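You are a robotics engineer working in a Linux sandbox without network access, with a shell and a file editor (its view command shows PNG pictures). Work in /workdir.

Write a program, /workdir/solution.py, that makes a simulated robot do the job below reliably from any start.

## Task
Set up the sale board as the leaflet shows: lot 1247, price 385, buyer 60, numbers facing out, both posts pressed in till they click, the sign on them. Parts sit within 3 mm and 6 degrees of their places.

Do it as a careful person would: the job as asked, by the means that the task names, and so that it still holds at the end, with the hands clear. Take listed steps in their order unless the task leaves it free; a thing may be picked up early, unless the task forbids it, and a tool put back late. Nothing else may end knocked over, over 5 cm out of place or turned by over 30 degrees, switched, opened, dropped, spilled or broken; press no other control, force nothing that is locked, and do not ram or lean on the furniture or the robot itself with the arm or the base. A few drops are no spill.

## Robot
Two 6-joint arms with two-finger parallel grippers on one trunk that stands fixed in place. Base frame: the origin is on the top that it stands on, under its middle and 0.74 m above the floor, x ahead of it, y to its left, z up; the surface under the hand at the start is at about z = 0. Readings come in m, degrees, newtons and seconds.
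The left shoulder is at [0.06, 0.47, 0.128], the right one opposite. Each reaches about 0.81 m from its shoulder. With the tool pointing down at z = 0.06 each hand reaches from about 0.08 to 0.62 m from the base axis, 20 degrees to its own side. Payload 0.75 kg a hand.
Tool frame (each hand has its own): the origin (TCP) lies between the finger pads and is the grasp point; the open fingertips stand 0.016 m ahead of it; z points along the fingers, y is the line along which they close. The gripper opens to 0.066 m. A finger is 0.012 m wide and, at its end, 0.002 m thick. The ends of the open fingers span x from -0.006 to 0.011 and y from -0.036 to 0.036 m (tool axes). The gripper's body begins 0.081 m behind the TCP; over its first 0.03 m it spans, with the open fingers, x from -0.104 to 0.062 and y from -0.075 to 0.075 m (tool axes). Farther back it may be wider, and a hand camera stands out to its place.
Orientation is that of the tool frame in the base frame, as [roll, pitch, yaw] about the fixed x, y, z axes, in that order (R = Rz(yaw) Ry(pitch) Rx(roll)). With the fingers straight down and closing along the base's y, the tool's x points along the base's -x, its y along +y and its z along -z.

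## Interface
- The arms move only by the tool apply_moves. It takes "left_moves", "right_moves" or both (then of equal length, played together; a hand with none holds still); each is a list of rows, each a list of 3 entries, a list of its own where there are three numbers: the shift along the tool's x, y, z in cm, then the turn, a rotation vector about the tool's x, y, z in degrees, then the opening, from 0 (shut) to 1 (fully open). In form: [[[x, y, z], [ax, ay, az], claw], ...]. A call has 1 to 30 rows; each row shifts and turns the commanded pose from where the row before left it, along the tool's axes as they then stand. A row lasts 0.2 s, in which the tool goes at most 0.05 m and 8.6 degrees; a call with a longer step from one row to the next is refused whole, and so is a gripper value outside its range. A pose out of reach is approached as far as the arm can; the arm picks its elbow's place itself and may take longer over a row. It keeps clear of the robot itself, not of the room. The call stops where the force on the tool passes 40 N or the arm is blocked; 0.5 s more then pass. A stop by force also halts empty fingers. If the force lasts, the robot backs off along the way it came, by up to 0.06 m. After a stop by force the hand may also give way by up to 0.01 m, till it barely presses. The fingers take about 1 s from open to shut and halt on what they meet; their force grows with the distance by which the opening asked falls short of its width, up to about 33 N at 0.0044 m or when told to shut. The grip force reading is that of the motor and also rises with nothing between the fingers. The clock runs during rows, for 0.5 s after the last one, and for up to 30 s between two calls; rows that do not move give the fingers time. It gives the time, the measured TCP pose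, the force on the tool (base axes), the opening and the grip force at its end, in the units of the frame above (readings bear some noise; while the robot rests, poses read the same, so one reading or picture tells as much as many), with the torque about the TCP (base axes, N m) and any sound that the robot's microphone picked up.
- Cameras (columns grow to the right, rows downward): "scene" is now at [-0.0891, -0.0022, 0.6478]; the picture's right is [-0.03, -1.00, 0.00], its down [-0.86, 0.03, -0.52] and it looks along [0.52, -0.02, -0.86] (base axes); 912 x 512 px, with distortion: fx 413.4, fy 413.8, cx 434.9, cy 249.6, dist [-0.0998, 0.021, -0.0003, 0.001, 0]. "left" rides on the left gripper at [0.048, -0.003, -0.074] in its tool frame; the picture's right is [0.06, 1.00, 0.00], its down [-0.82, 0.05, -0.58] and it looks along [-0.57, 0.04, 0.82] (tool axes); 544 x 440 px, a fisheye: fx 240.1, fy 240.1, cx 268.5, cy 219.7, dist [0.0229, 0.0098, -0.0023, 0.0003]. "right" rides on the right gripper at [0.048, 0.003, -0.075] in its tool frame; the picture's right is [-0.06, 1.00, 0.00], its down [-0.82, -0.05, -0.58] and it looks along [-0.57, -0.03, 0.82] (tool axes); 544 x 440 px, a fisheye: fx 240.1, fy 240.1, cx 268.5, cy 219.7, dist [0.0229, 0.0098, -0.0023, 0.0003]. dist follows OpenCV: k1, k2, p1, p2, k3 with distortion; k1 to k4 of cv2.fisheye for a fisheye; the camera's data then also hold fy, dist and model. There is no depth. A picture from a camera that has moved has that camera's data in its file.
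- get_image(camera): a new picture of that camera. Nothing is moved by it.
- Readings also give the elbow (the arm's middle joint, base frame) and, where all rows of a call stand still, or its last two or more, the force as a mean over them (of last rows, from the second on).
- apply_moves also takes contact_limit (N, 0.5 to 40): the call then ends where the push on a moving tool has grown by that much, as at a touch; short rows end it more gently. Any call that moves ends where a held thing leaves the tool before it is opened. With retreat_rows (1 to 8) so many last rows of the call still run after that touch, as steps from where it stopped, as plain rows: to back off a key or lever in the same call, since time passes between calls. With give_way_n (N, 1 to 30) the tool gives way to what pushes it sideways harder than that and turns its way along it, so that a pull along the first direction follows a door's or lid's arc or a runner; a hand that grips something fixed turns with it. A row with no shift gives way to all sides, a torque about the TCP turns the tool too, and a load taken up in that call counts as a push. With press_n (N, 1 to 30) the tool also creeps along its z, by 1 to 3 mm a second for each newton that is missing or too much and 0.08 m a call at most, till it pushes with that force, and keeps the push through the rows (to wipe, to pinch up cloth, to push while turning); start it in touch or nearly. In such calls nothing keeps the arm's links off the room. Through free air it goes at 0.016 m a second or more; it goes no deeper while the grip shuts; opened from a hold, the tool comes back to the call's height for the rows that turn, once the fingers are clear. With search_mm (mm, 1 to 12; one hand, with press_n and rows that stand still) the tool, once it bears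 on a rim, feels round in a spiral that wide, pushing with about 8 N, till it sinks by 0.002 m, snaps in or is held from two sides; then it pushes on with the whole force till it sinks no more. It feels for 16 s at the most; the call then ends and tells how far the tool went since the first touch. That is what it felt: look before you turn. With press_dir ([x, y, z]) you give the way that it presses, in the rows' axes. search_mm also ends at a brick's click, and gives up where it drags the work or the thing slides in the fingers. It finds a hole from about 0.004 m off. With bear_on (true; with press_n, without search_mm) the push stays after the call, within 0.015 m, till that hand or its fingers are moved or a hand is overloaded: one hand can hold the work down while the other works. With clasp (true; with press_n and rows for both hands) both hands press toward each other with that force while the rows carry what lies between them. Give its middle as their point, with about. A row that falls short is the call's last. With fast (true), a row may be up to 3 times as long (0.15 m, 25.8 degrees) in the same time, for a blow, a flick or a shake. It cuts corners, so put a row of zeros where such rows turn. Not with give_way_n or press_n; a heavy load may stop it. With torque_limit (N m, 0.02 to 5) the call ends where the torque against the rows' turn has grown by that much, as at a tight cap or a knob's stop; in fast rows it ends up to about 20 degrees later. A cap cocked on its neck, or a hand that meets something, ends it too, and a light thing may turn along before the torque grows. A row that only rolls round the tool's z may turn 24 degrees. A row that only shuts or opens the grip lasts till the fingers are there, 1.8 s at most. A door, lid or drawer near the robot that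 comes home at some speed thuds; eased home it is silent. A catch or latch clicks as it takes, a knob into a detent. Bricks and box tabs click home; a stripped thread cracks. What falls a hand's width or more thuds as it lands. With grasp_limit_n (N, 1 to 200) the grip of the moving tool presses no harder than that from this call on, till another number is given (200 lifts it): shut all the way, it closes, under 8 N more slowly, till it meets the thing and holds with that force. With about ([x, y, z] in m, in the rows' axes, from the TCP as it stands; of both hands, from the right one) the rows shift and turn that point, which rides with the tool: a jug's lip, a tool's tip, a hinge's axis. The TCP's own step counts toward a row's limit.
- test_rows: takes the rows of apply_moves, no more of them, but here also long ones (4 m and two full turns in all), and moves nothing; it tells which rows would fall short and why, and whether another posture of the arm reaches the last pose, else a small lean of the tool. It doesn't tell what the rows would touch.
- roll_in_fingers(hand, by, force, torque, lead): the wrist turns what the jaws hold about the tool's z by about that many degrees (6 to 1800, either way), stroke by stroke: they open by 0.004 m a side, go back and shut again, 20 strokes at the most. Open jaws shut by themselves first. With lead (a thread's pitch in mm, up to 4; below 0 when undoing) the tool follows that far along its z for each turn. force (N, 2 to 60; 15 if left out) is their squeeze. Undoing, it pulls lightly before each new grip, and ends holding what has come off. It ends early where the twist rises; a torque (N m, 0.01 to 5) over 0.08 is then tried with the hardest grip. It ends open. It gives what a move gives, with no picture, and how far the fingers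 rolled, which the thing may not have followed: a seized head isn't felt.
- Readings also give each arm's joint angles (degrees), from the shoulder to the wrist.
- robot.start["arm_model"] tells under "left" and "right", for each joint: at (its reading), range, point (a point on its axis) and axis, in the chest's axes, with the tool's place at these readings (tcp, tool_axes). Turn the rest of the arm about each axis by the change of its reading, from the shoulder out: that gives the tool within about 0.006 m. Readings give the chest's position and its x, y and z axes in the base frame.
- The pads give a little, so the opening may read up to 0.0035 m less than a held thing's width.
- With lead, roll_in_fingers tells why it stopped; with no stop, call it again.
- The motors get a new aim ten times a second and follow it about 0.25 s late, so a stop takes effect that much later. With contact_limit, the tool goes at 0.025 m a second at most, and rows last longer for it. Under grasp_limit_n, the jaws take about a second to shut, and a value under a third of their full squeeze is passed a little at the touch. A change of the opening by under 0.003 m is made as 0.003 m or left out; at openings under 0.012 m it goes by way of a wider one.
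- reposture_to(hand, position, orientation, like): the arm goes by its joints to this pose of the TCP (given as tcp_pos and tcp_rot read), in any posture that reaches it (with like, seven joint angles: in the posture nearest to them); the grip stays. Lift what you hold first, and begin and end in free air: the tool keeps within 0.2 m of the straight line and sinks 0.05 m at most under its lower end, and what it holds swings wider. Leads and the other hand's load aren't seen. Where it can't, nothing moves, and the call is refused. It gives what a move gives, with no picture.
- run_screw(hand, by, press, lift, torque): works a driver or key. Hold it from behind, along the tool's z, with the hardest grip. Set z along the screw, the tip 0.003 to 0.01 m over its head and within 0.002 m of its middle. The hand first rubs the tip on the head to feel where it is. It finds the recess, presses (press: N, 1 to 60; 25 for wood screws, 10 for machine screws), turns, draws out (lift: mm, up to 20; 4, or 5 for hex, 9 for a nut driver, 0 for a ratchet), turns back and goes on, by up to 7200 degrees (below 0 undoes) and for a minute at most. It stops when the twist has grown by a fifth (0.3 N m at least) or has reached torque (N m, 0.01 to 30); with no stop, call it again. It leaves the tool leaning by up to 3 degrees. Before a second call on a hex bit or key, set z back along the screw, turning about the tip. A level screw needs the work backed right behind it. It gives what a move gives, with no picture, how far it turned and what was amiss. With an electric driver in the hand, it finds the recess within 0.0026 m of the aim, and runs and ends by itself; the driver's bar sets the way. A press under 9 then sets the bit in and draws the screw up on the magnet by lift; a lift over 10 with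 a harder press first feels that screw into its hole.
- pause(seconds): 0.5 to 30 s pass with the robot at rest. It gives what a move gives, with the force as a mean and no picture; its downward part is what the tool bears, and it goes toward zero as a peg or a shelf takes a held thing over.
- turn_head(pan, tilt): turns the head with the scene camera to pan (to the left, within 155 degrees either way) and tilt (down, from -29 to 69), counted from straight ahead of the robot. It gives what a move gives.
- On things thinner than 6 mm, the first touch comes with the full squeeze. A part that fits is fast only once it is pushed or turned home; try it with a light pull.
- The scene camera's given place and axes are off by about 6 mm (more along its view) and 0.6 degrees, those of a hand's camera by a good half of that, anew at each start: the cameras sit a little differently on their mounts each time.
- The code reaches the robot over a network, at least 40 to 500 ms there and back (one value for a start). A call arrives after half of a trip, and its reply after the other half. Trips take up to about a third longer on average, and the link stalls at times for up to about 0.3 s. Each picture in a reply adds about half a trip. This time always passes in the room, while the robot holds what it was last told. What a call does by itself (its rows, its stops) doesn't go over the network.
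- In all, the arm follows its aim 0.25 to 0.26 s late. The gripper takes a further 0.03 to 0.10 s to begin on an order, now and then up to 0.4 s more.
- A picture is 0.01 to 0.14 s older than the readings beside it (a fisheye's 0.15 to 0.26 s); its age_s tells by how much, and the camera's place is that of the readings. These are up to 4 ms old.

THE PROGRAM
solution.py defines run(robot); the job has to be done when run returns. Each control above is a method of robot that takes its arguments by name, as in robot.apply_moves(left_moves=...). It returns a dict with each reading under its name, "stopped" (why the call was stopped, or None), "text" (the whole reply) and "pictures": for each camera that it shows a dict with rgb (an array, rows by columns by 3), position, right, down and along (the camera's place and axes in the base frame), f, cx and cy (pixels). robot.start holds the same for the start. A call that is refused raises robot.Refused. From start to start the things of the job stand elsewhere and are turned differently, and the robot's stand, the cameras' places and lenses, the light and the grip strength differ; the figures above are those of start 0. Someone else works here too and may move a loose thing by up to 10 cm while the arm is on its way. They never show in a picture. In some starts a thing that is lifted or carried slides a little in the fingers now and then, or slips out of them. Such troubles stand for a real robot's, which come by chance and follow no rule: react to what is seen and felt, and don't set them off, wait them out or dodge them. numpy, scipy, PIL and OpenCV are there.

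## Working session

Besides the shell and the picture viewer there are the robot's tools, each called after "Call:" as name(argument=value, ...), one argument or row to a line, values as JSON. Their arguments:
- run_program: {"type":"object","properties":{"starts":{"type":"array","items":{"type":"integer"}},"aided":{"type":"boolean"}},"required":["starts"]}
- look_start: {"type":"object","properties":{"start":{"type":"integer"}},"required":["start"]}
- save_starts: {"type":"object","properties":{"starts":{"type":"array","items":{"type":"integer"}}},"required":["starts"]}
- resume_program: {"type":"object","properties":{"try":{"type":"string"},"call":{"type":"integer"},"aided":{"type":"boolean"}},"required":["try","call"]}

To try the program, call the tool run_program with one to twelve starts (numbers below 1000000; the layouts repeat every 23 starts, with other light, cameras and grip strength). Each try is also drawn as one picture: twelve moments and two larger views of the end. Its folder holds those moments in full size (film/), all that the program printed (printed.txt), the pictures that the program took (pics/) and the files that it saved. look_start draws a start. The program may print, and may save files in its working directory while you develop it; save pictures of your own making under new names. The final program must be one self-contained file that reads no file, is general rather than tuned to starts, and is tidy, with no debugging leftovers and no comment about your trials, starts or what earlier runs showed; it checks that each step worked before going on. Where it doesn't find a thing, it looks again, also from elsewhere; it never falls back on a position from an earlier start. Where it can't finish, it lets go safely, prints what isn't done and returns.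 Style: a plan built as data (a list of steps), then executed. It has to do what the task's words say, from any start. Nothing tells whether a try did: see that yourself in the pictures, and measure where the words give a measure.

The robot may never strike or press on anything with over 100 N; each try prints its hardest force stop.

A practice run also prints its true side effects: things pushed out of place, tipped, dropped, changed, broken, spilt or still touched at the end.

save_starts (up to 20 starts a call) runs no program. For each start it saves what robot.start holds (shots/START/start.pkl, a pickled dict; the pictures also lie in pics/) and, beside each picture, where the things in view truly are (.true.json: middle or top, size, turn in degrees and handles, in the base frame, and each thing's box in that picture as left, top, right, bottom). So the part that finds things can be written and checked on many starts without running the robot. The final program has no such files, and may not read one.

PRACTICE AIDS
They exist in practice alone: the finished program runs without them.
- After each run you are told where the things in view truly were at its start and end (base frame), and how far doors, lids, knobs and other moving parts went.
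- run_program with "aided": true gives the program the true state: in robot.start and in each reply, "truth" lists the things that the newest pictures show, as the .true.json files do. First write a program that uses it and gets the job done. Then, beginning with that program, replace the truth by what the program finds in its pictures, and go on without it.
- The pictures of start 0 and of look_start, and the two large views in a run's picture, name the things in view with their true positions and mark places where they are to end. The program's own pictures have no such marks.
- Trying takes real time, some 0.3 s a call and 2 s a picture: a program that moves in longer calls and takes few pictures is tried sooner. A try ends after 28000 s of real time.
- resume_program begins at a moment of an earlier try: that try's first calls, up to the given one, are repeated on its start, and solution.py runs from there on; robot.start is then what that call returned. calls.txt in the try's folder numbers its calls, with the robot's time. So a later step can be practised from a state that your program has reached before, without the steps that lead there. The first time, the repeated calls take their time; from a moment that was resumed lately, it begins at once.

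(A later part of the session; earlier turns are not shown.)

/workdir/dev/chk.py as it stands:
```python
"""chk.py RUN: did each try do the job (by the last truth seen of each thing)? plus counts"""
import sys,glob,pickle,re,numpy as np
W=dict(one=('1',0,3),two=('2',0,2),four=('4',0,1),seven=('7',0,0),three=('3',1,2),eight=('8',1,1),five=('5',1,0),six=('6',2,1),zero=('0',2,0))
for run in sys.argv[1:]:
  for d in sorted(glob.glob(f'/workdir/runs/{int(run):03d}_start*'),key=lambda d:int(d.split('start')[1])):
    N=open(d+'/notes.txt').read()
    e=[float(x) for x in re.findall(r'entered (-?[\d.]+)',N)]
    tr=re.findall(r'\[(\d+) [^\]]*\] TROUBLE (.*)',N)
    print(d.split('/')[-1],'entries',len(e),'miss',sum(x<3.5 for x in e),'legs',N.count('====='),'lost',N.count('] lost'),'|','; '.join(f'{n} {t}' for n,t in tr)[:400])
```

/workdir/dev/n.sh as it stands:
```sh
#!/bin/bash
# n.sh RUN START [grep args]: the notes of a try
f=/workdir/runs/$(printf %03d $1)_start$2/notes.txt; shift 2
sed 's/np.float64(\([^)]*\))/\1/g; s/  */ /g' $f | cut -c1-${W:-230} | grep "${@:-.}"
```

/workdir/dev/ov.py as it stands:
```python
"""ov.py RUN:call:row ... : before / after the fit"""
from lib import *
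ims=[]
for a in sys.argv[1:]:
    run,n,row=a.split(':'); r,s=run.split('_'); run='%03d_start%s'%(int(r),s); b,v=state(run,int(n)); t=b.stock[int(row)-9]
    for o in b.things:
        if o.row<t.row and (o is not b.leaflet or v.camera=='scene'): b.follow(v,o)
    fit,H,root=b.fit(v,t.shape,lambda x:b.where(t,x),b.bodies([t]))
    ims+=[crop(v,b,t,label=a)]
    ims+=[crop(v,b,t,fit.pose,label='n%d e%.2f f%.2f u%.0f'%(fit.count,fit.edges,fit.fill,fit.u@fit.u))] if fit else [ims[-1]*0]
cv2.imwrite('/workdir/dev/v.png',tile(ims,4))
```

Call:
run_program(
  starts=[253,254,255,256,257,258,259,260,261,262,263,264],
  aided=true,
)

```text
start 253: the program ran to its end; ended at 687 s after 411 calls; force stops 0; side effects: none; picture: runs/032_start253/film.png
truly, at the start (base frame, m): stepped board middle [0.318, -0.094, 0.066], turned -90.0 degrees; figure three block middle [0.132, -0.076, 0.028], turned 142.0 degrees; figure one block middle [0.024, 0.105, 0.028], turned -144.0 degrees; figure zero block middle [0.242, 0.221, 0.028], turned 148.0 degrees; figure seven block middle [0.555, 0.131, 0.028], turned -82.0 degrees; figure five block middle [0.134, 0.121, 0.028], turned 92.0 degrees; figure four block middle [0.503, -0.132, 0.028], turned 8.0 degrees; figure six block middle [0.222, -0.466, 0.028], turned 2.0 degrees; figure eight block middle [0.173, -0.315, 0.028], turned 134.0 degrees; figure two block middle [0.355, -0.308, 0.028], turned 17.0 degrees; red sign middle [0.365, 0.381, 0.025], turned 151.0 degrees; brass post middle [0.443, -0.434, 0.052], turned -106.0 degrees; brass post middle [0.427, -0.487, 0.052], turned -106.0 degrees; post holder middle [0.435, -0.461, 0.012], turned -106.0 degrees; outer cheek middle [0.362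, 0.653, 0.015], turned -90.0 degrees; plate rest middle [0.315, 0.655, 0.006], turned -90.0 degrees
truly, at the end (base frame, m): stepped board middle [0.318, -0.094, 0.066], turned -90.0 degrees; figure three block middle [0.293, -0.118, 0.074], turned -90.0 degrees; figure one block middle [0.349, -0.07, 0.112], turned -89.0 degrees; figure zero block middle [0.238, -0.216, 0.036], turned -90.0 degrees; figure seven block middle [0.351, -0.214, 0.112], turned -89.0 degrees; figure five block middle [0.294, -0.215, 0.074], turned -90.0 degrees; figure four block middle [0.351, -0.167, 0.112], turned -90.0 degrees; figure six block middle [0.238, -0.167, 0.036], turned -90.0 degrees; figure eight block middle [0.294, -0.168, 0.074], turned -89.0 degrees; figure two block middle [0.35, -0.119, 0.112], turned -89.0 degrees; red sign middle [0.401, -0.092, 0.173], turned -89.0 degrees; brass post middle [0.403, -0.213, 0.121], turned 46.0 degrees; brass post middle [0.401, 0.027, 0.121], turned -134.0 degrees; dome nut middle [0.135, 0.585, 0.011], turned -56.0 degrees; middle cheek middle [0.265, 0.658, 0.014], turned -90.0 degrees; post holder middle [0.434, -0.46, 0.012], turned -106.0 degrees
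The sale board is set up.
calls 412 pictures 135 t 686.4 cpu 73

start 254: the program ran to its end; ended at 653 s after 368 calls; force stops 0; side effects: none; picture: runs/032_start254/film.png
truly, at the start (base frame, m): stepped board middle [0.321, -0.013, 0.066], turned -90.0 degrees; figure three block middle [0.253, 0.274, 0.028], turned -29.0 degrees; figure one block middle [0.152, 0.142, 0.028], turned -42.0 degrees; figure zero block middle [0.277, 0.356, 0.028], turned 20.0 degrees; figure seven block middle [0.1, 0.001, 0.028], turned -78.0 degrees; figure five block middle [0.12, 0.28, 0.028], turned -157.0 degrees; figure four block middle [0.144, -0.303, 0.028], turned -159.0 degrees; figure six block middle [0.261, -0.457, 0.028], turned 152.0 degrees; figure eight block middle [0.154, -0.055, 0.028], turned -24.0 degrees; figure two block middle [0.284, -0.255, 0.028], turned 22.0 degrees; red sign middle [0.549, 0.183, 0.025], turned 105.0 degrees; brass post middle [0.394, -0.236, 0.052], turned -108.0 degrees; brass post middle [0.376, -0.289, 0.052], turned -108.0 degrees; post holder middle [0.385, -0.262, 0.012], turned -108.0 degrees; leaflet middle [0.579, -0.371, 0.133], turned -102.0 degrees; figure nine block middle [0.305, 0.273, 0.028], turned -87.0 degrees
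truly, at the end (base frame, m): stepped board middle [0.321, -0.013, 0.066], turned -90.0 degrees; figure three block middle [0.297, -0.037, 0.074], turned -90.0 degrees; figure one block middle [0.353, 0.011, 0.112], turned -91.0 degrees; figure zero block middle [0.241, -0.133, 0.036], turned -90.0 degrees; figure seven block middle [0.353, -0.133, 0.112], turned -91.0 degrees; figure five block middle [0.296, -0.134, 0.074], turned -90.0 degrees; figure four block middle [0.352, -0.086, 0.112], turned -90.0 degrees; figure six block middle [0.241, -0.086, 0.036], turned -90.0 degrees; figure eight block middle [0.296, -0.086, 0.074], turned -90.0 degrees; figure two block middle [0.353, -0.038, 0.112], turned -91.0 degrees; red sign middle [0.404, -0.012, 0.173], turned 90.0 degrees; brass post middle [0.406, 0.107, 0.121], turned 150.0 degrees; brass post middle [0.405, -0.133, 0.121], turned -180.0 degrees; figure nine block middle [0.305, 0.273, 0.028], turned -87.0 degrees; dome nut middle [0.135, 0.635, 0.011], turned -56.0 degrees; middle cheek middle [0.265, 0.708, 0.014], turned -90.0 degrees
The sale board is set up.
calls 369 pictures 118 t 652.8 cpu 71

start 255: the program ran to its end; ended at 783 s after 407 calls; force stops 0; side effects: none; picture: runs/032_start255/film.png
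truly, at the start (base frame, m): stepped board middle [0.351, 0.047, 0.066], turned -177.0 degrees; figure three block middle [0.206, 0.258, 0.028], turned -168.0 degrees; figure one block middle [0.147, 0.03, 0.028], turned 139.0 degrees; figure zero block middle [0.125, 0.144, 0.028], turned -9.0 degrees; figure seven block middle [0.354, 0.429, 0.028], turned 132.0 degrees; figure five block middle [0.034, 0.157, 0.028], turned 38.0 degrees; figure four block middle [0.155, -0.113, 0.028], turned 17.0 degrees; figure six block middle [0.09, -0.127, 0.028], turned 13.0 degrees; figure eight block middle [0.131, -0.051, 0.028], turned -48.0 degrees; figure two block middle [0.36, -0.186, 0.028], turned -55.0 degrees; red sign middle [0.45, 0.319, 0.025], turned 107.0 degrees; brass post middle [0.232, -0.237, 0.052], turned -52.0 degrees; brass post middle [0.267, -0.281, 0.052], turned -52.0 degrees; post holder middle [0.249, -0.259, 0.012], turned -52.0 degrees; leaflet middle [0.546, -0.296, 0.133], turned -89.0 degrees; figure nine block middle [0.255, 0.323, 0.028], turned -87.0 degrees
truly, at the end (base frame, m): stepped board middle [0.245, 0.101, 0.066], turned -161.0 degrees; figure three block middle [0.214, 0.116, 0.074], turned -161.0 degrees; figure one block middle [0.278, 0.079, 0.112], turned -161.0 degrees; figure zero block middle [0.104, 0.136, 0.036], turned -161.0 degrees; figure seven block middle [0.142, 0.031, 0.112], turned -161.0 degrees; figure five block middle [0.123, 0.083, 0.074], turned -160.0 degrees; figure four block middle [0.188, 0.047, 0.112], turned -161.0 degrees; figure six block middle [0.149, 0.153, 0.036], turned -161.0 degrees; figure eight block middle [0.168, 0.1, 0.074], turned -160.0 degrees; figure two block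 middle [0.233, 0.063, 0.112], turned -161.0 degrees; red sign middle [0.274, 0.022, 0.173], turned -161.0 degrees; brass post middle [0.386, 0.062, 0.121], turned 80.0 degrees; brass post middle [0.16, -0.017, 0.121], turned -10.0 degrees; figure nine block middle [0.255, 0.323, 0.028], turned -87.0 degrees; post holder middle [0.249, -0.259, 0.012], turned -52.0 degrees; dome nut middle [0.085, 0.685, 0.011], turned -56.0 degrees
The sale board is set up.
calls 408 pictures 136 t 783.1 cpu 111

start 256: the program ran to its end; ended at 736 s after 398 calls; force stops 0; side effects: none; picture: runs/032_start256/film.png
truly, at the start (base frame, m): stepped board middle [0.39, -0.041, 0.066], turned 93.0 degrees; figure three block middle [0.228, 0.394, 0.028], turned 130.0 degrees; figure one block middle [0.139, 0.083, 0.028], turned 103.0 degrees; figure zero block middle [0.487, 0.327, 0.028], turned -52.0 degrees; figure seven block middle [0.189, 0.038, 0.028], turned 142.0 degrees; figure five block middle [0.487, 0.273, 0.028], turned -16.0 degrees; figure four block middle [0.099, 0.057, 0.028], turned -84.0 degrees; figure six block middle [0.419, -0.418, 0.028], turned -170.0 degrees; figure eight block middle [0.128, -0.202, 0.028], turned -67.0 degrees; figure two block middle [0.196, -0.226, 0.028], turned -45.0 degrees; red sign middle [0.398, 0.162, 0.025], turned -1.0 degrees; brass post middle [0.249, -0.334, 0.052], turned -55.0 degrees; brass post middle [0.281, -0.38, 0.052], turned -55.0 degrees; figure nine block middle [0.305, 0.273, 0.028], turned -87.0 degrees; post holder middle [0.265, -0.357, 0.012], turned -55.0 degrees; leaflet middle [0.623, -0.402, 0.133], turned -92.0 degrees
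truly, at the end (base frame, m): stepped board middle [0.39, -0.041, 0.066], turned 93.0 degrees; figure three block middle [0.412, -0.015, 0.074], turned 93.0 degrees; figure one block middle [0.359, -0.066, 0.112], turned 93.0 degrees; figure zero block middle [0.464, 0.084, 0.036], turned 92.0 degrees; figure seven block middle [0.353, 0.078, 0.112], turned 93.0 degrees; figure five block middle [0.408, 0.081, 0.074], turned 93.0 degrees; figure four block middle [0.355, 0.03, 0.112], turned 92.0 degrees; figure six block middle [0.466, 0.035, 0.036], turned 93.0 degrees; figure eight block middle [0.41, 0.033, 0.074], turned 93.0 degrees; figure two block middle [0.356, -0.018, 0.112], turned 93.0 degrees; red sign middle [0.305, -0.044, 0.173], turned 93.0 degrees; brass post middle [0.311, -0.164, 0.121], turned 167.0 degrees; brass post middle [0.3, 0.076, 0.121], turned -101.0 degrees; post holder middle [0.264, -0.358, 0.012], turned -55.0 degrees; figure nine block middle [0.305, 0.273, 0.028], turned -87.0 degrees; dome nut middle [0.135, 0.635, 0.011], turned -56.0 degrees
At the sign: the sign has slipped from the fingers.
The sale board is set up.
calls 399 pictures 133 t 736.0 cpu 82

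start 257: the program ran to its end; ended at 878 s after 480 calls; force stops 0; side effects: none; picture: runs/032_start257/film.png
truly, at the start (base frame, m): stepped board middle [0.537, -0.017, 0.066], turned -1.0 degrees; figure three block middle [0.153, 0.048, 0.028], turned -105.0 degrees; figure one block middle [0.289, 0.166, 0.028], turned -73.0 degrees; figure zero block middle [0.274, 0.438, 0.028], turned 102.0 degrees; figure seven block middle [0.267, 0.008, 0.028], turned 81.0 degrees; figure five block middle [0.309, 0.079, 0.028], turned -9.0 degrees; figure four block middle [0.45, -0.22, 0.028], turned -96.0 degrees; figure six block middle [0.366, -0.438, 0.028], turned 174.0 degrees; figure eight block middle [0.273, -0.165, 0.028], turned -2.0 degrees; figure two block middle [0.23, -0.228, 0.028], turned 102.0 degrees; red sign middle [0.545, 0.266, 0.025], turned -103.0 degrees; brass post middle [0.363, -0.227, 0.052], turned -88.0 degrees; brass post middle [0.365, -0.283, 0.052], turned -88.0 degrees; post holder middle [0.364, -0.255, 0.012], turned -88.0 degrees; figure nine block middle [0.305, 0.273, 0.028], turned -87.0 degrees; leaflet middle [0.612, -0.387, 0.133], turned -90.0 degrees
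truly, at the end (base frame, m): stepped board middle [0.259, 0.062, 0.066], turned -42.0 degrees; figure three block middle [0.262, 0.026, 0.074], turned -42.0 degrees; figure one block middle [0.263, 0.1, 0.112], turned -42.0 degrees; figure zero block middle [0.295, -0.078, 0.036], turned -42.0 degrees; figure seven block middle [0.37, 0.005, 0.112], turned -42.0 degrees; figure five block middle [0.333, -0.036, 0.074], turned -42.0 degrees; figure four block middle [0.334, 0.037, 0.112], turned -42.0 degrees; figure six block middle [0.259, -0.046, 0.036], turned -42.0 degrees; figure eight block middle [0.297, -0.005, 0.074], turned -42.0 degrees; figure two block middle [0.298, 0.069, 0.112], turned -42.0 degrees; red sign middle [0.314, 0.125, 0.173], turned 138.0 degrees; brass post middle [0.226, 0.205, 0.121], turned 167.0 degrees; brass post middle [0.404, 0.044, 0.121], turned -132.0 degrees; figure nine block middle [0.305, 0.273, 0.028], turned -87.0 degrees; dome nut middle [0.135, 0.635, 0.011], turned -56.0 degrees; middle cheek middle [0.265, 0.708, 0.014], turned -90.0 degrees
The sale board is set up.
calls 481 pictures 155 t 877.4 cpu 99

start 258: the program ran to its end; ended at 780 s after 395 calls; force stops 0; side effects: none; picture: runs/032_start258/film.png
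truly, at the start (base frame, m): stepped board middle [0.442, 0.035, 0.066], turned -168.0 degrees; figure three block middle [0.092, 0.04, 0.028], turned 59.0 degrees; figure one block middle [0.171, 0.061, 0.028], turned -102.0 degrees; figure zero block middle [0.165, 0.229, 0.028], turned -152.0 degrees; figure seven block middle [0.227, 0.488, 0.028], turned 167.0 degrees; figure five block middle [0.195, 0.392, 0.028], turned 152.0 degrees; figure four block middle [0.297, -0.183, 0.028], turned 88.0 degrees; figure six block middle [0.198, 0.12, 0.028], turned -30.0 degrees; figure eight block middle [0.145, -0.017, 0.028], turned -107.0 degrees; figure two block middle [0.233, -0.085, 0.028], turned 88.0 degrees; red sign middle [0.44, 0.306, 0.025], turned 58.0 degrees; brass post middle [0.198, -0.287, 0.052], turned -128.0 degrees; brass post middle [0.164, -0.332, 0.052], turned -128.0 degrees; leaflet middle [0.542, -0.332, 0.133], turned -87.0 degrees; post holder middle [0.181, -0.31, 0.012], turned -128.0 degrees; figure nine block middle [0.255, 0.323, 0.028], turned -87.0 degrees
truly, at the end (base frame, m): stepped board middle [0.442, 0.034, 0.066], turned -168.0 degrees; figure three block middle [0.412, 0.053, 0.074], turned -168.0 degrees; figure one block middle [0.471, 0.008, 0.112], turned -168.0 degrees; figure zero block middle [0.306, 0.087, 0.036], turned -168.0 degrees; figure seven block middle [0.332, -0.023, 0.112], turned -167.0 degrees; figure five block middle [0.319, 0.032, 0.074], turned -167.0 degrees; figure four block middle [0.377, -0.013, 0.112], turned -168.0 degrees; figure six block middle [0.353, 0.097, 0.036], turned -168.0 degrees; figure eight block middle [0.365, 0.043, 0.074], turned -167.0 degrees; figure two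 block middle [0.425, -0.003, 0.112], turned -167.0 degrees; red sign middle [0.46, -0.049, 0.173], turned -168.0 degrees; brass post middle [0.578, -0.022, 0.121], turned 57.0 degrees; brass post middle [0.343, -0.074, 0.121], turned -109.0 degrees; figure nine block middle [0.255, 0.323, 0.028], turned -87.0 degrees; post holder middle [0.181, -0.31, 0.012], turned -128.0 degrees; leaflet middle [0.542, -0.332, 0.133], turned -87.0 degrees
The sale board is set up.
calls 396 pictures 129 t 779.1 cpu 79

start 259: the program ran to its end; ended at 774 s after 373 calls; force stops 0; side effects: none; picture: runs/032_start259/film.png
truly, at the start (base frame, m): stepped board middle [0.281, -0.036, 0.066], turned 31.0 degrees; figure three block middle [0.3, 0.207, 0.028], turned 179.0 degrees; figure one block middle [0.126, 0.204, 0.028], turned 38.0 degrees; figure zero block middle [0.215, 0.239, 0.028], turned 103.0 degrees; figure seven block middle [0.545, 0.13, 0.028], turned 41.0 degrees; figure five block middle [0.16, 0.36, 0.028], turned -53.0 degrees; figure four block middle [0.203, -0.253, 0.028], turned 1.0 degrees; figure six block middle [0.335, -0.26, 0.028], turned -42.0 degrees; figure eight block middle [0.274, -0.274, 0.028], turned -109.0 degrees; figure two block middle [0.413, -0.247, 0.028], turned -104.0 degrees; red sign middle [0.373, 0.284, 0.025], turned 100.0 degrees; brass post middle [0.318, -0.348, 0.052], turned -94.0 degrees; brass post middle [0.314, -0.404, 0.052], turned -94.0 degrees; post holder middle [0.316, -0.376, 0.012], turned -94.0 degrees; figure nine block middle [0.305, 0.273, 0.028], turned -87.0 degrees; outer cheek middle [0.362, 0.703, 0.015], turned -90.0 degrees
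truly, at the end (base frame, m): stepped board middle [0.281, -0.036, 0.066], turned 31.0 degrees; figure three block middle [0.315, -0.044, 0.074], turned 32.0 degrees; figure one block middle [0.244, -0.021, 0.112], turned 31.0 degrees; figure zero block middle [0.426, -0.042, 0.036], turned 32.0 degrees; figure seven block middle [0.367, 0.054, 0.112], turned 32.0 degrees; figure five block middle [0.396, 0.006, 0.074], turned 32.0 degrees; figure four block middle [0.327, 0.028, 0.112], turned 31.0 degrees; figure six block middle [0.385, -0.068, 0.036], turned 31.0 degrees; figure eight block middle [0.355, -0.019, 0.074], turned 32.0 degrees; figure two block middle [0.285, 0.003, 0.112], turned 31.0 degrees; red sign middle [0.237, 0.035, 0.173], turned 31.0 degrees; brass post middle [0.135, -0.027, 0.121], turned -164.0 degrees; brass post middle [0.34, 0.098, 0.121], turned 165.0 degrees; post holder middle [0.316, -0.376, 0.012], turned -94.0 degrees; figure nine block middle [0.305, 0.273, 0.028], turned -87.0 degrees; dome nut middle [0.135, 0.635, 0.011], turned -56.0 degrees
The sale board is set up.
calls 374 pictures 125 t 773.0 cpu 72

start 260: the program ran to its end; ended at 730 s after 376 calls; force stops 0; side effects: none; picture: runs/032_start260/film.png
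truly, at the start (base frame, m): stepped board middle [0.296, -0.059, 0.066], turned -90.0 degrees; figure three block middle [0.371, 0.334, 0.028], turned -42.0 degrees; figure one block middle [0.141, 0.26, 0.028], turned 124.0 degrees; figure zero block middle [0.272, 0.18, 0.028], turned -73.0 degrees; figure seven block middle [0.484, -0.08, 0.028], turned 142.0 degrees; figure five block middle [0.254, 0.381, 0.028], turned 144.0 degrees; figure four block middle [0.156, -0.097, 0.028], turned 74.0 degrees; figure six block middle [0.167, -0.302, 0.028], turned 19.0 degrees; figure eight block middle [0.278, -0.255, 0.028], turned 60.0 degrees; figure two block middle [0.31, -0.484, 0.028], turned -115.0 degrees; red sign middle [0.523, 0.232, 0.025], turned -66.0 degrees; brass post middle [0.377, -0.383, 0.052], turned -88.0 degrees; brass post middle [0.379, -0.439, 0.052], turned -88.0 degrees; post holder middle [0.378, -0.411, 0.012], turned -88.0 degrees; leaflet middle [0.577, -0.384, 0.133], turned -91.0 degrees; figure nine block middle [0.305, 0.273, 0.028], turned -87.0 degrees
truly, at the end (base frame, m): stepped board middle [0.296, -0.059, 0.066], turned -90.0 degrees; figure three block middle [0.271, -0.083, 0.074], turned -90.0 degrees; figure one block middle [0.327, -0.035, 0.112], turned -90.0 degrees; figure zero block middle [0.217, -0.18, 0.036], turned -90.0 degrees; figure seven block middle [0.328, -0.18, 0.112], turned -89.0 degrees; figure five block middle [0.272, -0.18, 0.074], turned -90.0 degrees; figure four block middle [0.329, -0.131, 0.112], turned -90.0 degrees; figure six block middle [0.217, -0.132, 0.036], turned -90.0 degrees; figure eight block middle [0.272, -0.132, 0.074], turned -89.0 degrees; figure two block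 middle [0.328, -0.084, 0.112], turned -90.0 degrees; red sign middle [0.379, -0.057, 0.173], turned -90.0 degrees; brass post middle [0.379, 0.062, 0.121], turned 150.0 degrees; brass post middle [0.38, -0.178, 0.121], turned -121.0 degrees; post holder middle [0.378, -0.41, 0.012], turned -88.0 degrees; figure nine block middle [0.305, 0.273, 0.028], turned -87.0 degrees; dome nut middle [0.135, 0.635, 0.011], turned -56.0 degrees
At the left post: the post has turned in the fingers.
At the left post: the post has slipped from the fingers.
The sale board is set up.
calls 377 pictures 122 t 730.1 cpu 82

start 261: the program ran to its end; ended at 698 s after 397 calls; force stops 0; side effects: none; picture: runs/032_start261/film.png
truly, at the start (base frame, m): stepped board middle [0.263, 0.064, 0.066], turned -90.0 degrees; figure three block middle [0.122, -0.017, 0.028], turned 130.0 degrees; figure one block middle [0.1, 0.191, 0.028], turned 37.0 degrees; figure zero block middle [0.327, 0.314, 0.028], turned -174.0 degrees; figure seven block middle [0.203, 0.351, 0.028], turned 179.0 degrees; figure five block middle [0.31, 0.259, 0.028], turned 53.0 degrees; figure four block middle [0.251, -0.147, 0.028], turned 113.0 degrees; figure six block middle [0.342, -0.135, 0.028], turned -143.0 degrees; figure eight block middle [0.129, -0.27, 0.028], turned 144.0 degrees; figure two block middle [0.197, -0.13, 0.028], turned 15.0 degrees; red sign middle [0.447, 0.404, 0.025], turned -4.0 degrees; brass post middle [0.206, -0.308, 0.052], turned -90.0 degrees; brass post middle [0.206, -0.364, 0.052], turned -90.0 degrees; post holder middle [0.206, -0.336, 0.012], turned -90.0 degrees; leaflet middle [0.556, -0.297, 0.133], turned -92.0 degrees;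 figure nine block middle [0.255, 0.323, 0.028], turned -87.0 degrees
truly, at the end (base frame, m): stepped board middle [0.263, 0.064, 0.066], turned -90.0 degrees; figure three block middle [0.238, 0.039, 0.074], turned -90.0 degrees; figure one block middle [0.294, 0.088, 0.112], turned -90.0 degrees; figure zero block middle [0.182, -0.057, 0.036], turned -90.0 degrees; figure seven block middle [0.295, -0.057, 0.112], turned -89.0 degrees; figure five block middle [0.238, -0.056, 0.074], turned -90.0 degrees; figure four block middle [0.294, -0.009, 0.112], turned -90.0 degrees; figure six block middle [0.183, -0.01, 0.036], turned -90.0 degrees; figure eight block middle [0.239, -0.009, 0.074], turned -90.0 degrees; figure two block middle [0.295, 0.039, 0.112], turned -90.0 degrees; red sign middle [0.346, 0.063, 0.173], turned -90.0 degrees; brass post middle [0.347, -0.056, 0.121], turned 104.0 degrees; brass post middle [0.347, 0.184, 0.121], turned -135.0 degrees; figure nine block middle [0.255, 0.323, 0.028], turned -87.0 degrees; post holder middle [0.205, -0.337, 0.012], turned -89.0 degrees; dome nut middle [0.085, 0.685, 0.011], turned -56.0 degrees
At the 8 of the price: the yellow block is not down in its seat.
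The sale board is set up.
calls 398 pictures 129 t 697.8 cpu 79

start 262: the program ran to its end; ended at 920 s after 496 calls; force stops 0; side effects: none; picture: runs/032_start262/film.png
truly, at the start (base frame, m): stepped board middle [0.447, 0.007, 0.066], turned -2.0 degrees; figure three block middle [0.219, 0.081, 0.028], turned -72.0 degrees; figure one block middle [0.124, 0.133, 0.028], turned -3.0 degrees; figure zero block middle [0.139, 0.252, 0.028], turned -30.0 degrees; figure seven block middle [0.132, 0.047, 0.028], turned -170.0 degrees; figure five block middle [0.191, 0.333, 0.028], turned 90.0 degrees; figure four block middle [0.329, -0.148, 0.028], turned 138.0 degrees; figure six block middle [0.409, -0.374, 0.028], turned 159.0 degrees; figure eight block middle [0.012, -0.254, 0.028], turned -106.0 degrees; figure two block middle [0.1, -0.018, 0.028], turned -47.0 degrees; red sign middle [0.436, 0.282, 0.025], turned -117.0 degrees; brass post middle [0.369, -0.215, 0.052], turned -111.0 degrees; brass post middle [0.349, -0.268, 0.052], turned -111.0 degrees; figure nine block middle [0.305, 0.273, 0.028], turned -87.0 degrees; post holder middle [0.359, -0.242, 0.012], turned -111.0 degrees; leaflet middle [0.606, -0.35, 0.133], turned -91.0 degrees
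truly, at the end (base frame, m): stepped board middle [0.337, 0.087, 0.066], turned -14.0 degrees; figure three block middle [0.355, 0.059, 0.074], turned -14.0 degrees; figure one block middle [0.323, 0.124, 0.112], turned -13.0 degrees; figure zero block middle [0.435, -0.019, 0.036], turned -14.0 degrees; figure seven block middle [0.462, 0.09, 0.112], turned -13.0 degrees; figure five block middle [0.448, 0.036, 0.074], turned -13.0 degrees; figure four block middle [0.415, 0.101, 0.112], turned -13.0 degrees; figure six block middle [0.388, -0.008, 0.036], turned -14.0 degrees; figure eight block middle [0.401, 0.047, 0.074], turned -14.0 degrees; figure two block middle [0.368, 0.112, 0.112], turned -14.0 degrees; red sign middle [0.356, 0.169, 0.173], turned -14.0 degrees; brass post middle [0.24, 0.197, 0.121], turned 160.0 degrees; brass post middle [0.473, 0.14, 0.121], turned 61.0 degrees; figure nine block middle [0.305, 0.273, 0.028], turned -87.0 degrees; dome nut middle [0.135, 0.635, 0.011], turned -56.0 degrees; middle cheek middle [0.265, 0.708, 0.014], turned -90.0 degrees
The sale board is set up.
calls 497 pictures 168 t 919.7 cpu 117

start 263: the program ran to its end; ended at 720 s after 374 calls; force stops 0; side effects: none; picture: runs/032_start263/film.png
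truly, at the start (base frame, m): stepped board middle [0.315, -0.014, 0.066], turned 35.0 degrees; figure three block middle [0.213, 0.288, 0.028], turned -56.0 degrees; figure one block middle [0.389, 0.463, 0.028], turned -51.0 degrees; figure zero block middle [0.397, 0.269, 0.028], turned -22.0 degrees; figure seven block middle [0.258, 0.503, 0.028], turned -108.0 degrees; figure five block middle [0.137, 0.208, 0.028], turned 112.0 degrees; figure four block middle [0.131, -0.226, 0.028], turned 105.0 degrees; figure six block middle [0.217, -0.308, 0.028], turned -75.0 degrees; figure eight block middle [0.243, -0.238, 0.028], turned -114.0 degrees; figure two block middle [0.39, -0.23, 0.028], turned -168.0 degrees; red sign middle [0.507, 0.312, 0.025], turned 67.0 degrees; brass post middle [0.4, -0.298, 0.052], turned -51.0 degrees; brass post middle [0.436, -0.341, 0.052], turned -51.0 degrees; post holder middle [0.418, -0.319, 0.012], turned -51.0 degrees; leaflet middle [0.619, -0.347, 0.133], turned -90.0 degrees; figure nine block middle [0.305, 0.323, 0.028], turned -87.0 degrees
truly, at the end (base frame, m): stepped board middle [0.315, -0.014, 0.066], turned 35.0 degrees; figure three block middle [0.349, -0.019, 0.074], turned 35.0 degrees; figure one block middle [0.278, -0.001, 0.112], turned 35.0 degrees; figure zero block middle [0.46, -0.011, 0.036], turned 35.0 degrees; figure seven block middle [0.395, 0.082, 0.112], turned 36.0 degrees; figure five block middle [0.428, 0.035, 0.074], turned 35.0 degrees; figure four block middle [0.356, 0.054, 0.112], turned 35.0 degrees; figure six block middle [0.421, -0.038, 0.036], turned 35.0 degrees; figure eight block middle [0.389, 0.008, 0.074], turned 35.0 degrees; figure two block middle [0.317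, 0.025, 0.112], turned 35.0 degrees; red sign middle [0.267, 0.055, 0.173], turned 35.0 degrees; brass post middle [0.169, -0.015, 0.121], turned -160.0 degrees; brass post middle [0.365, 0.123, 0.121], turned 35.0 degrees; figure nine block middle [0.305, 0.323, 0.028], turned -87.0 degrees; post holder middle [0.416, -0.32, 0.012], turned -52.0 degrees; dome nut middle [0.135, 0.685, 0.011], turned -56.0 degrees
The sale board is set up.
calls 375 pictures 126 t 719.7 cpu 90

start 264: the program ran to its end; ended at 637 s after 358 calls; force stops 0; side effects: none; picture: runs/032_start264/film.png
truly, at the start (base frame, m): stepped board middle [0.318, -0.069, 0.066], turned 87.0 degrees; figure three block middle [0.155, -0.16, 0.028], turned -170.0 degrees; figure one block middle [0.525, 0.154, 0.028], turned 8.0 degrees; figure zero block middle [0.136, 0.202, 0.028], turned 100.0 degrees; figure seven block middle [0.129, -0.065, 0.028], turned -63.0 degrees; figure five block middle [0.151, 0.051, 0.028], turned -50.0 degrees; figure four block middle [0.389, -0.297, 0.028], turned 169.0 degrees; figure six block middle [0.287, -0.402, 0.028], turned -158.0 degrees; figure eight block middle [0.205, -0.416, 0.028], turned 98.0 degrees; figure two block middle [0.316, -0.3, 0.028], turned -106.0 degrees; red sign middle [0.31, 0.287, 0.025], turned -91.0 degrees; brass post middle [0.234, -0.273, 0.052], turned -77.0 degrees; brass post middle [0.247, -0.328, 0.052], turned -77.0 degrees; leaflet middle [0.546, -0.38, 0.133], turned -88.0 degrees; post holder middle [0.24, -0.3, 0.012], turned -77.0 degrees; outer cheek middle [0.312, 0.653, 0.015], turned -90.0 degrees
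truly, at the end (base frame, m): stepped board middle [0.318, -0.069, 0.066], turned 87.0 degrees; figure three block middle [0.343, -0.046, 0.074], turned 87.0 degrees; figure one block middle [0.285, -0.091, 0.112], turned 88.0 degrees; figure zero block middle [0.405, 0.047, 0.036], turned 87.0 degrees; figure seven block middle [0.293, 0.053, 0.112], turned 87.0 degrees; figure five block middle [0.348, 0.05, 0.074], turned 87.0 degrees; figure four block middle [0.29, 0.005, 0.112], turned 87.0 degrees; figure six block middle [0.402, -0.001, 0.036], turned 87.0 degrees; figure eight block middle [0.346, 0.002, 0.074], turned 87.0 degrees; figure two block middle [0.287, -0.043, 0.112], turned 87.0 degrees; red sign middle [0.234, -0.065, 0.173], turned -93.0 degrees; brass post middle [0.228, -0.185, 0.121], turned 12.0 degrees; brass post middle [0.241, 0.055, 0.121], turned 87.0 degrees; post holder middle [0.24, -0.3, 0.012], turned -77.0 degrees; middle cheek middle [0.215, 0.659, 0.014], turned -90.0 degrees; outer cheek middle [0.312, 0.653, 0.015], turned -90.0 degrees
The sale board is set up.
calls 359 pictures 124 t 637.1 cpu 72
```

```bash
cd /workdir/dev; python chk.py 032 2>&1 | cut -c1-220; W=200 ./n.sh 032 260 | awk '/===== the left post/{f=1} f' | head -90
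```

```text
032_start253 entries 14 miss 2 legs 17 lost 0 | 
032_start254 entries 13 miss 1 legs 16 lost 0 | 
032_start255 entries 13 miss 1 legs 20 lost 0 | 
032_start256 entries 14 miss 2 legs 19 lost 1 | 369 the sign has slipped from the fingers 
032_start257 entries 12 miss 0 legs 22 lost 0 | 
032_start258 entries 13 miss 1 legs 18 lost 0 | 
032_start259 entries 14 miss 2 legs 16 lost 0 | 
032_start260 entries 13 miss 1 legs 17 lost 2 | 275 the post has turned in the fingers ; 276 the post has slipped from the fingers 
032_start261 entries 14 miss 1 legs 18 lost 0 | 166 the yellow block is not down in its seat 
032_start262 entries 14 miss 2 legs 25 lost 0 | 
032_start263 entries 12 miss 0 legs 18 lost 0 | 
032_start264 entries 13 miss 1 legs 17 lost 0 | sed: can't read /workdir/runs/026_start260/notes.txt: No such file or directory
```

```bash
cd /workdir/dev && W=200 ./n.sh 032 261 | grep -B32 -A22 TROUBLE
```

```text
sed: can't read /workdir/runs/026_start261/notes.txt: No such file or directory
```

```bash
cd /workdir/dev && cat n.sh; cut -c1-200 ../runs/032_start260/notes.txt | awk '/===== the left post/{f=1} f' | head -70; echo ......; cut -c1-200 ../runs/032_start261/notes.txt | grep -B24 -A14 TROUBLE
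```

```text
#!/bin/bash
# n.sh RUN START [grep args]: the notes of a try
f=/workdir/runs/$(printf %03d $1)_start$2/notes.txt; shift 2
sed 's/np.float64(\([^)]*\))/\1/g; s/  */ /g' $f | cut -c1-${W:-230} | grep "${@:-.}"
[263 t=511.4] ===== the left post
[263 t=511.4] plan 2.4 [(0, 'r', 50, 0.9), (9, 'r', 50, 1.5)]
[263 t=511.4] plan 2.4 [(0, 'r', 110, 1.0), (4, 'r', 110, 1.4)]
[266 t=520.5] home 0 [ 1.28 -0.55 -1.17] 1.48
[266 t=520.5] home 0 [-19.28  10.22 -42.05] 25.23
[269 t=523.8] home 1 [-1.3  -1.04  0.45] 1.73
[270 t=525.5] shut post 12.9 for 14.0
[271 t=527.2] plan 1.5 [(0, 'r', 208, 1.0), (9, 'r', 208, 1.5)]
[273 t=531.6] miss right post 13 0.3 [(101, np.float64(0.28), np.float64(0.56), 1), (90, np.float64(0.54), np.float64(0.67), 14)]
[273 t=531.6] miss right post 13 14.999999999999998 [(101, np.float64(0.28), np.float64(0.56), 1), (85, np.float64(0.97), np.float64(1.0), 19)]
[275 t=536.0] TROUBLE the post has turned in the fingers 
[276 t=541.9] lost post 13
[276 t=541.9] TROUBLE the post has slipped from the fingers 
[277 t=543.2] apply_moves {'heard': 'thud'}
[279 t=544.7] found right post 13 [ 0.25 -0.47  0.  ] [0. 0. 1.] 0.44 1.0
[281 t=551.8] miss scene post 13 0.15 [(33, np.float64(0.16), np.float64(0.3), 0), (33, np.float64(0.16), np.float64(0.3), 0)]
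[281 t=551.8] ===== the left post
[281 t=551.8] plan 2.6 [(0, 'r', 2, 1.0), (8, 'r', 2, 1.6)]
[281 t=551.8] plan 2.4 [(0, 'r', 38, 1.0), (5, 'r', 38, 1.5)]
[283 t=559.5] miss right post 13 0.15 [(74, np.float64(0.26), np.float64(0.3), 6), (80, np.float64(0.25), np.float64(0.26), 8)]
[283 t=559.5] lost post 13
[283 t=559.5] found right post 13 [ 0.24 -0.47  0.01] [1. 0. 0.] 0.84 0.68
[283 t=559.5] home 0 [ 1.34 -0.97  0.23] 1.67
[283 t=559.5] home 0 [-15.82  14.67 -40.64] 24.79
[285 t=567.1] home 1 [-1.56 -0.66  0.14] 1.77
[286 t=568.8] shut post 12.7 for 14.0
[287 t=570.5] plan 1.5 [(0, 'r', 208, 1.0), (5, 'r', 208, 1.5)]
[291 t=580.5] home 0 [0.92 0.26 2.16] 1.72
[291 t=580.5] home 0 [ 0.92  0.26 -4.84] 2.15
[296 t=586.1] home 1 [0.51 0.84 0.54] 1.45
[299 t=588.8] home 2 [-0.4   0.14  2.83] 1.04
[300 t=591.9] touched 1.7 [-0.7  0.2]
[301 t=593.2] entered 7.6 [-0.7 -0.1]
[302 t=595.1] lowered to 1.7 3 [ 9. 20.  4.]
[305 t=598.1] put post [ 0.36 -0.45  0.69 -0.26  0.2   0.82] (60, np.float64(1.0))
[307 t=604.5] ===== the left post
[310 t=613.8] home 0 [ 1.02  0.46 -0.44] 1.29
[310 t=613.8] home 0 [  1.48   0.48 -47.43] 14.35
[312 t=616.3] home 1 [ 0.38 -0.73  1.1 ] 1.0
[313 t=617.8] shut post 6.8 for 8.0
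[314 t=619.5] pressed 12 [-0.96  0.8   4.64] [-1.  2. 10.]
[315 t=621.8] apply_moves {'heard': 'snap'}
[315 t=621.8] pressed 20 [-0.01 -0.81 -3.29] [-6.  7. 16.]
[321 t=634.9] ===== the right post
[321 t=634.9] plan 8.1 [(0, 'r', 6, 5.0), (4, 'r', 6, 3.1)]
[321 t=634.9] plan 8.1 [(0, 'r', 6, 5.0), (4, 'r', 6, 3.1)]
[323 t=639.3] home 0 [-0.12  1.95 -0.48] 2.21
[323 t=639.3] home 0 [-30.39   1.56 -36.43] 32.48
[326 t=642.8] home 1 [-0.19 -0.37  0.1 ] 0.47
[327 t=644.3] shut post 12.7 for 14.0
[328 t=646.0] plan 3.1 [(0, 'r', 208, 1.7), (4, 'r', 208, 3.1)]
[330 t=650.3] miss right holder 12 0.15 [(49, np.float64(0.14), np.float64(0.98), 1), (50, np.float64(0.67), np.float64(0.99), 0)]
[332 t=655.6] miss right post 13 0.3 [(111, np.float64(0.79), np.float64(1.0), 1), (114, np.float64(0.92), np.float64(0.95), 0)]
[332 t=655.6] miss right post 13 14.999999999999998 [(111, np.float64(0.79), np.float64(1.0), 1), (113, np.float64(0.94), np.float64(0.94), 0)]
[332 t=655.6] home 0 [0.36 0.37 2.08] 1.39
[332 t=655.6] home 0 [ 0.36  0.37 -4.92] 1.92
[334 t=657.3] miss right post 13 0.3 [(113, np.float64(0.78), np.float64(1.0), 0), (116, np.float64(0.89), np.float64(0.94), 1)]
[334 t=657.3] miss right post 13 14.999999999999998 [(113, np.float64(0.78), np.float64(1.0), 0), (118, np.float64(0.98), np.float64(0.96), 0)]
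[334 t=657.3] home 1 [-0.12  0.67 -0.07] 1.09
[335 t=661.1] touched 2.4 [-0.7  0.2]
[336 t=662.2] entered 10.2 [-0.5  0.2]
[337 t=664.1] lowered to 0.6 3 [2. 1. 7.]
[340 t=667.1] put post [-0.01 -0.   -0.19 -0.13 -0.1   0.15] (63, np.float64(0.73))
[342 t=673.8] ===== the right post
[344 t=678.1] home 0 [1.42 0.34 1.82] 1.82
[344 t=678.1] home 0 [  0.48   0.84 -45.17] 13.64
[347 t=681.9] home 1 [ 0.57 -0.75  1.49] 1.07
[348 t=683.5] shut post 6.8 for 8.0
[349 t=685.4] apply_moves {'heard': 'snap'}
[349 t=685.4] pressed 12 [-0.35 -0.11  0.06] [-5. -3. 16.]
......
[134 t=242.8] home 1 [-0.44  0.92 -0.65] 1.07
[135 t=246.7] entered 7.6 [-1.1  0.4]
[136 t=247.9] lowered to -0.6 3 [3. 8. 9.]
[139 t=251.1] put yellow [-0.22  0.33  0.04 -0.14 -0.1   0.35] (63, np.float64(0.93))
[141 t=257.5] ===== the 8 of the price
[141 t=257.5] plan 7.7 [(0, 'r', 233, 5.2), (1, 'r', 23, 2.5)]
[141 t=257.5] plan 7.7 [(0, 'r', 233, 5.2), (1, 'r', 23, 2.5)]
[143 t=263.2] home 0 [ 0.6  -1.49  1.04] 1.71
[143 t=263.2] home 0 [ -7.48  -0.81 -45.25] 15.63
[146 t=266.4] home 1 [ 0.47 -0.61  1.04] 0.93
[147 t=267.8] shut yellow 16.8 for 18.0
[148 t=269.4] plan 2.3 [(0, 'r', 480, 0.1), (1, 'r', 480, 2.3)]
[152 t=277.3] home 0 [-1.34  1.    0.31] 2.07
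[152 t=277.3] home 0 [ -1.34   1.   -17.69] 5.72
[156 t=281.2] home 1 [0.83 0.99 1.59] 1.42
[158 t=282.8] home 2 [0.11 1.5  0.31] 1.53
[159 t=286.5] touched 2.4 [ 0.1 -1.5]
[160 t=287.5] touched 4.3 [0.4 1.2]
[161 t=288.5] entered 5.9 [-0.3  2.8]
[162 t=289.6] lowered to 3.6 3 [ 2. 10. 16.]
[163 t=290.8] lowered to 1.1 9 [ 0.  1. 20.]
[166 t=293.6] miss right yellow 20 3.0 [(62, np.float64(0.37), np.float64(0.99), 0), (65, np.float64(0.67), np.float64(1.0), 1)]
[166 t=293.6] miss right yellow 20 20.0 [(65, np.float64(0.67), np.float64(1.0), 1), (61, np.float64(0.82), np.float64(1.0), 2)]
[166 t=293.6] put yellow [ 0.4  -0.08  2.91  0.05  1.59  1.35] (65, np.float64(0.67))
[166 t=293.6] TROUBLE the yellow block is not down in its seat 
[168 t=300.3] miss scene yellow 20 3.0 [(34, np.float64(0.24), np.float64(0.96), 0), (35, np.float64(0.23), np.float64(0.94), 2)]
[168 t=300.3] miss scene yellow 20 20.0 [(34, np.float64(0.24), np.float64(0.96), 0), (32, np.float64(0.91), np.float64(1.0), 3)]
[168 t=300.3] ===== the 8 of the price
[168 t=300.3] plan 4.4 [(0, 'l', 22, 2.7), (1, 'l', 22, 1.7)]
[170 t=306.5] home 0 [2.07 1.85 0.91] 3.88
[173 t=309.0] home 1 [-0.37 -1.26  0.48] 1.4
[173 t=309.0] home 0 [ -0.31 -18.76 -43.14] 22.87
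[175 t=311.1] home 1 [-0.62 -0.45  0.48] 0.84
[176 t=312.6] shut yellow 16.8 for 18.0
[177 t=314.4] plan 1.3 [(0, 'l', 480, 0.5), (1, 'l', 480, 1.3)]
[181 t=320.1] home 0 [-0.59 -1.09  1.19] 1.35
[181 t=320.1] home 0 [ -0.59  -1.09 -16.81] 5.23
[186 t=325.4] home 1 [-0.23 -0.67  0.56] 0.77
[187 t=328.5] entered 6.2 [-1.1  0.6]
```

```bash
cd /workdir/dev && export OMP_NUM_THREADS=1; cat ih.py | head -30; python ih.py 032_start260 13 266 284 2>&1 | cut -c1-200; sed -n '268,282p' ../runs/032_start260/calls.txt | cut -c1-220
```

```text
"""ih.py RUN row from to: the thing's pose relative to the hand over the looks"""
from lib import *
r,s=sys.argv[1].split('_'); run='%03d_start%s'%(int(r),s); row,a,z=map(int,sys.argv[2:5]); first=None
for n,cam,x,hands,things in pickle.load(open(f'/workdir/runs/{run}/snaps.pkl','rb')):
    if a<=n<=z:
        for kind,rw,T,seen,parent in things:
            if rw==row:
                tilt=T[:2,2]/DEG
                if parent in HANDS:
                    R=pose(-PAD)@inv(hands[parent])@T
                    if first is None: first=R
                    print(n,cam,seen,'in hand',untwist(R@inv(first))*np.repeat([1000,1/DEG],3),'tilt',tilt)
                else: print(n,cam,seen,parent,T[:3,3]/MM,'tilt',tilt)
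Traceback (most recent call last):
  File "/workdir/dev/ih.py", line 4, in <module>
    for n,cam,x,hands,things in pickle.load(open(f'/workdir/runs/{run}/snaps.pkl','rb')):
                                            ~~~~^^^^^^^^^^^^^^^^^^^^^^^^^^^^^^^^^^^^^^^
FileNotFoundError: [Errno 2] No such file or directory: '/workdir/runs/032_startstart260/snaps.pkl'
268 523.8 s apply_moves
269 524.0 s get_image
270 525.5 s apply_moves
271 527.2 s apply_moves
272 531.6 s apply_moves
273 531.8 s get_image
274 536.0 s apply_moves
275 536.2 s get_image
276 541.9 s apply_moves
277 543.2 s apply_moves
278 544.7 s apply_moves
279 544.9 s get_image
280 551.8 s apply_moves
281 552.0 s get_image
282 559.5 s apply_moves
```

```bash
cd /workdir/dev && export OMP_NUM_THREADS=1; python ih.py 32_260 13 266 284 2>&1 | cut -c1-200; cat pic.py | head -12; python ov.py 32_260:269:13 32_260:273:13 32_260:275:13 32_260:279:13 32_260:283:13
```

```text
266 right True holder [ 378.79 -434.82    3.03] tilt [-0.42  0.09]
269 right True holder [ 378.87 -434.94    3.05] tilt [-0.45  0.15]
273 right True in hand [-0. -0. -0.  0.  0.  0.] tilt [-3.14  4.3 ]
275 right True in hand [ 0.08  0.    0.15  0.03  0.09 -0.09] tilt [-0.    0.49]
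279 right True None [ 250.46 -468.72    0.  ] tilt [0. 0.]
281 scene False None [ 250.46 -468.72    0.  ] tilt [0. 0.]
283 right True None [ 241.6  -468.55    7.01] tilt [57.29  0.85]
"""pic.py COLS RUN:call ... : raw pictures (optionally :x0,y0,x1,y1 crop)"""
from lib import *
ims=[]
for a in sys.argv[2:]:
    run,n,*c=a.split(':'); r,s=run.split('_'); L=rp.loadlog('%03d_start%s'%(int(r),s)); p=list(L[int(n)][2]['pictures'].values())[0]; im=cv2.imread(p['file'])
    if c: x0,y0,x1,y1=map(int,c[0].split(',')); im=im[y0:y1,x0:x1]
    k=min(544/im.shape[1],440/im.shape[0]); im=cv2.resize(im,None,fx=k,fy=k,interpolation=cv2.INTER_CUBIC); o=np.zeros((440,544,3),np.uint8); o[:im.shape[0],:im.shape[1]]=im
    cv2.putText(o,a,(3,13),0,.45,(255,0,255),1); ims.append(o)
cv2.imwrite('/workdir/dev/v.png',tile(ims,int(sys.argv[1])))
```

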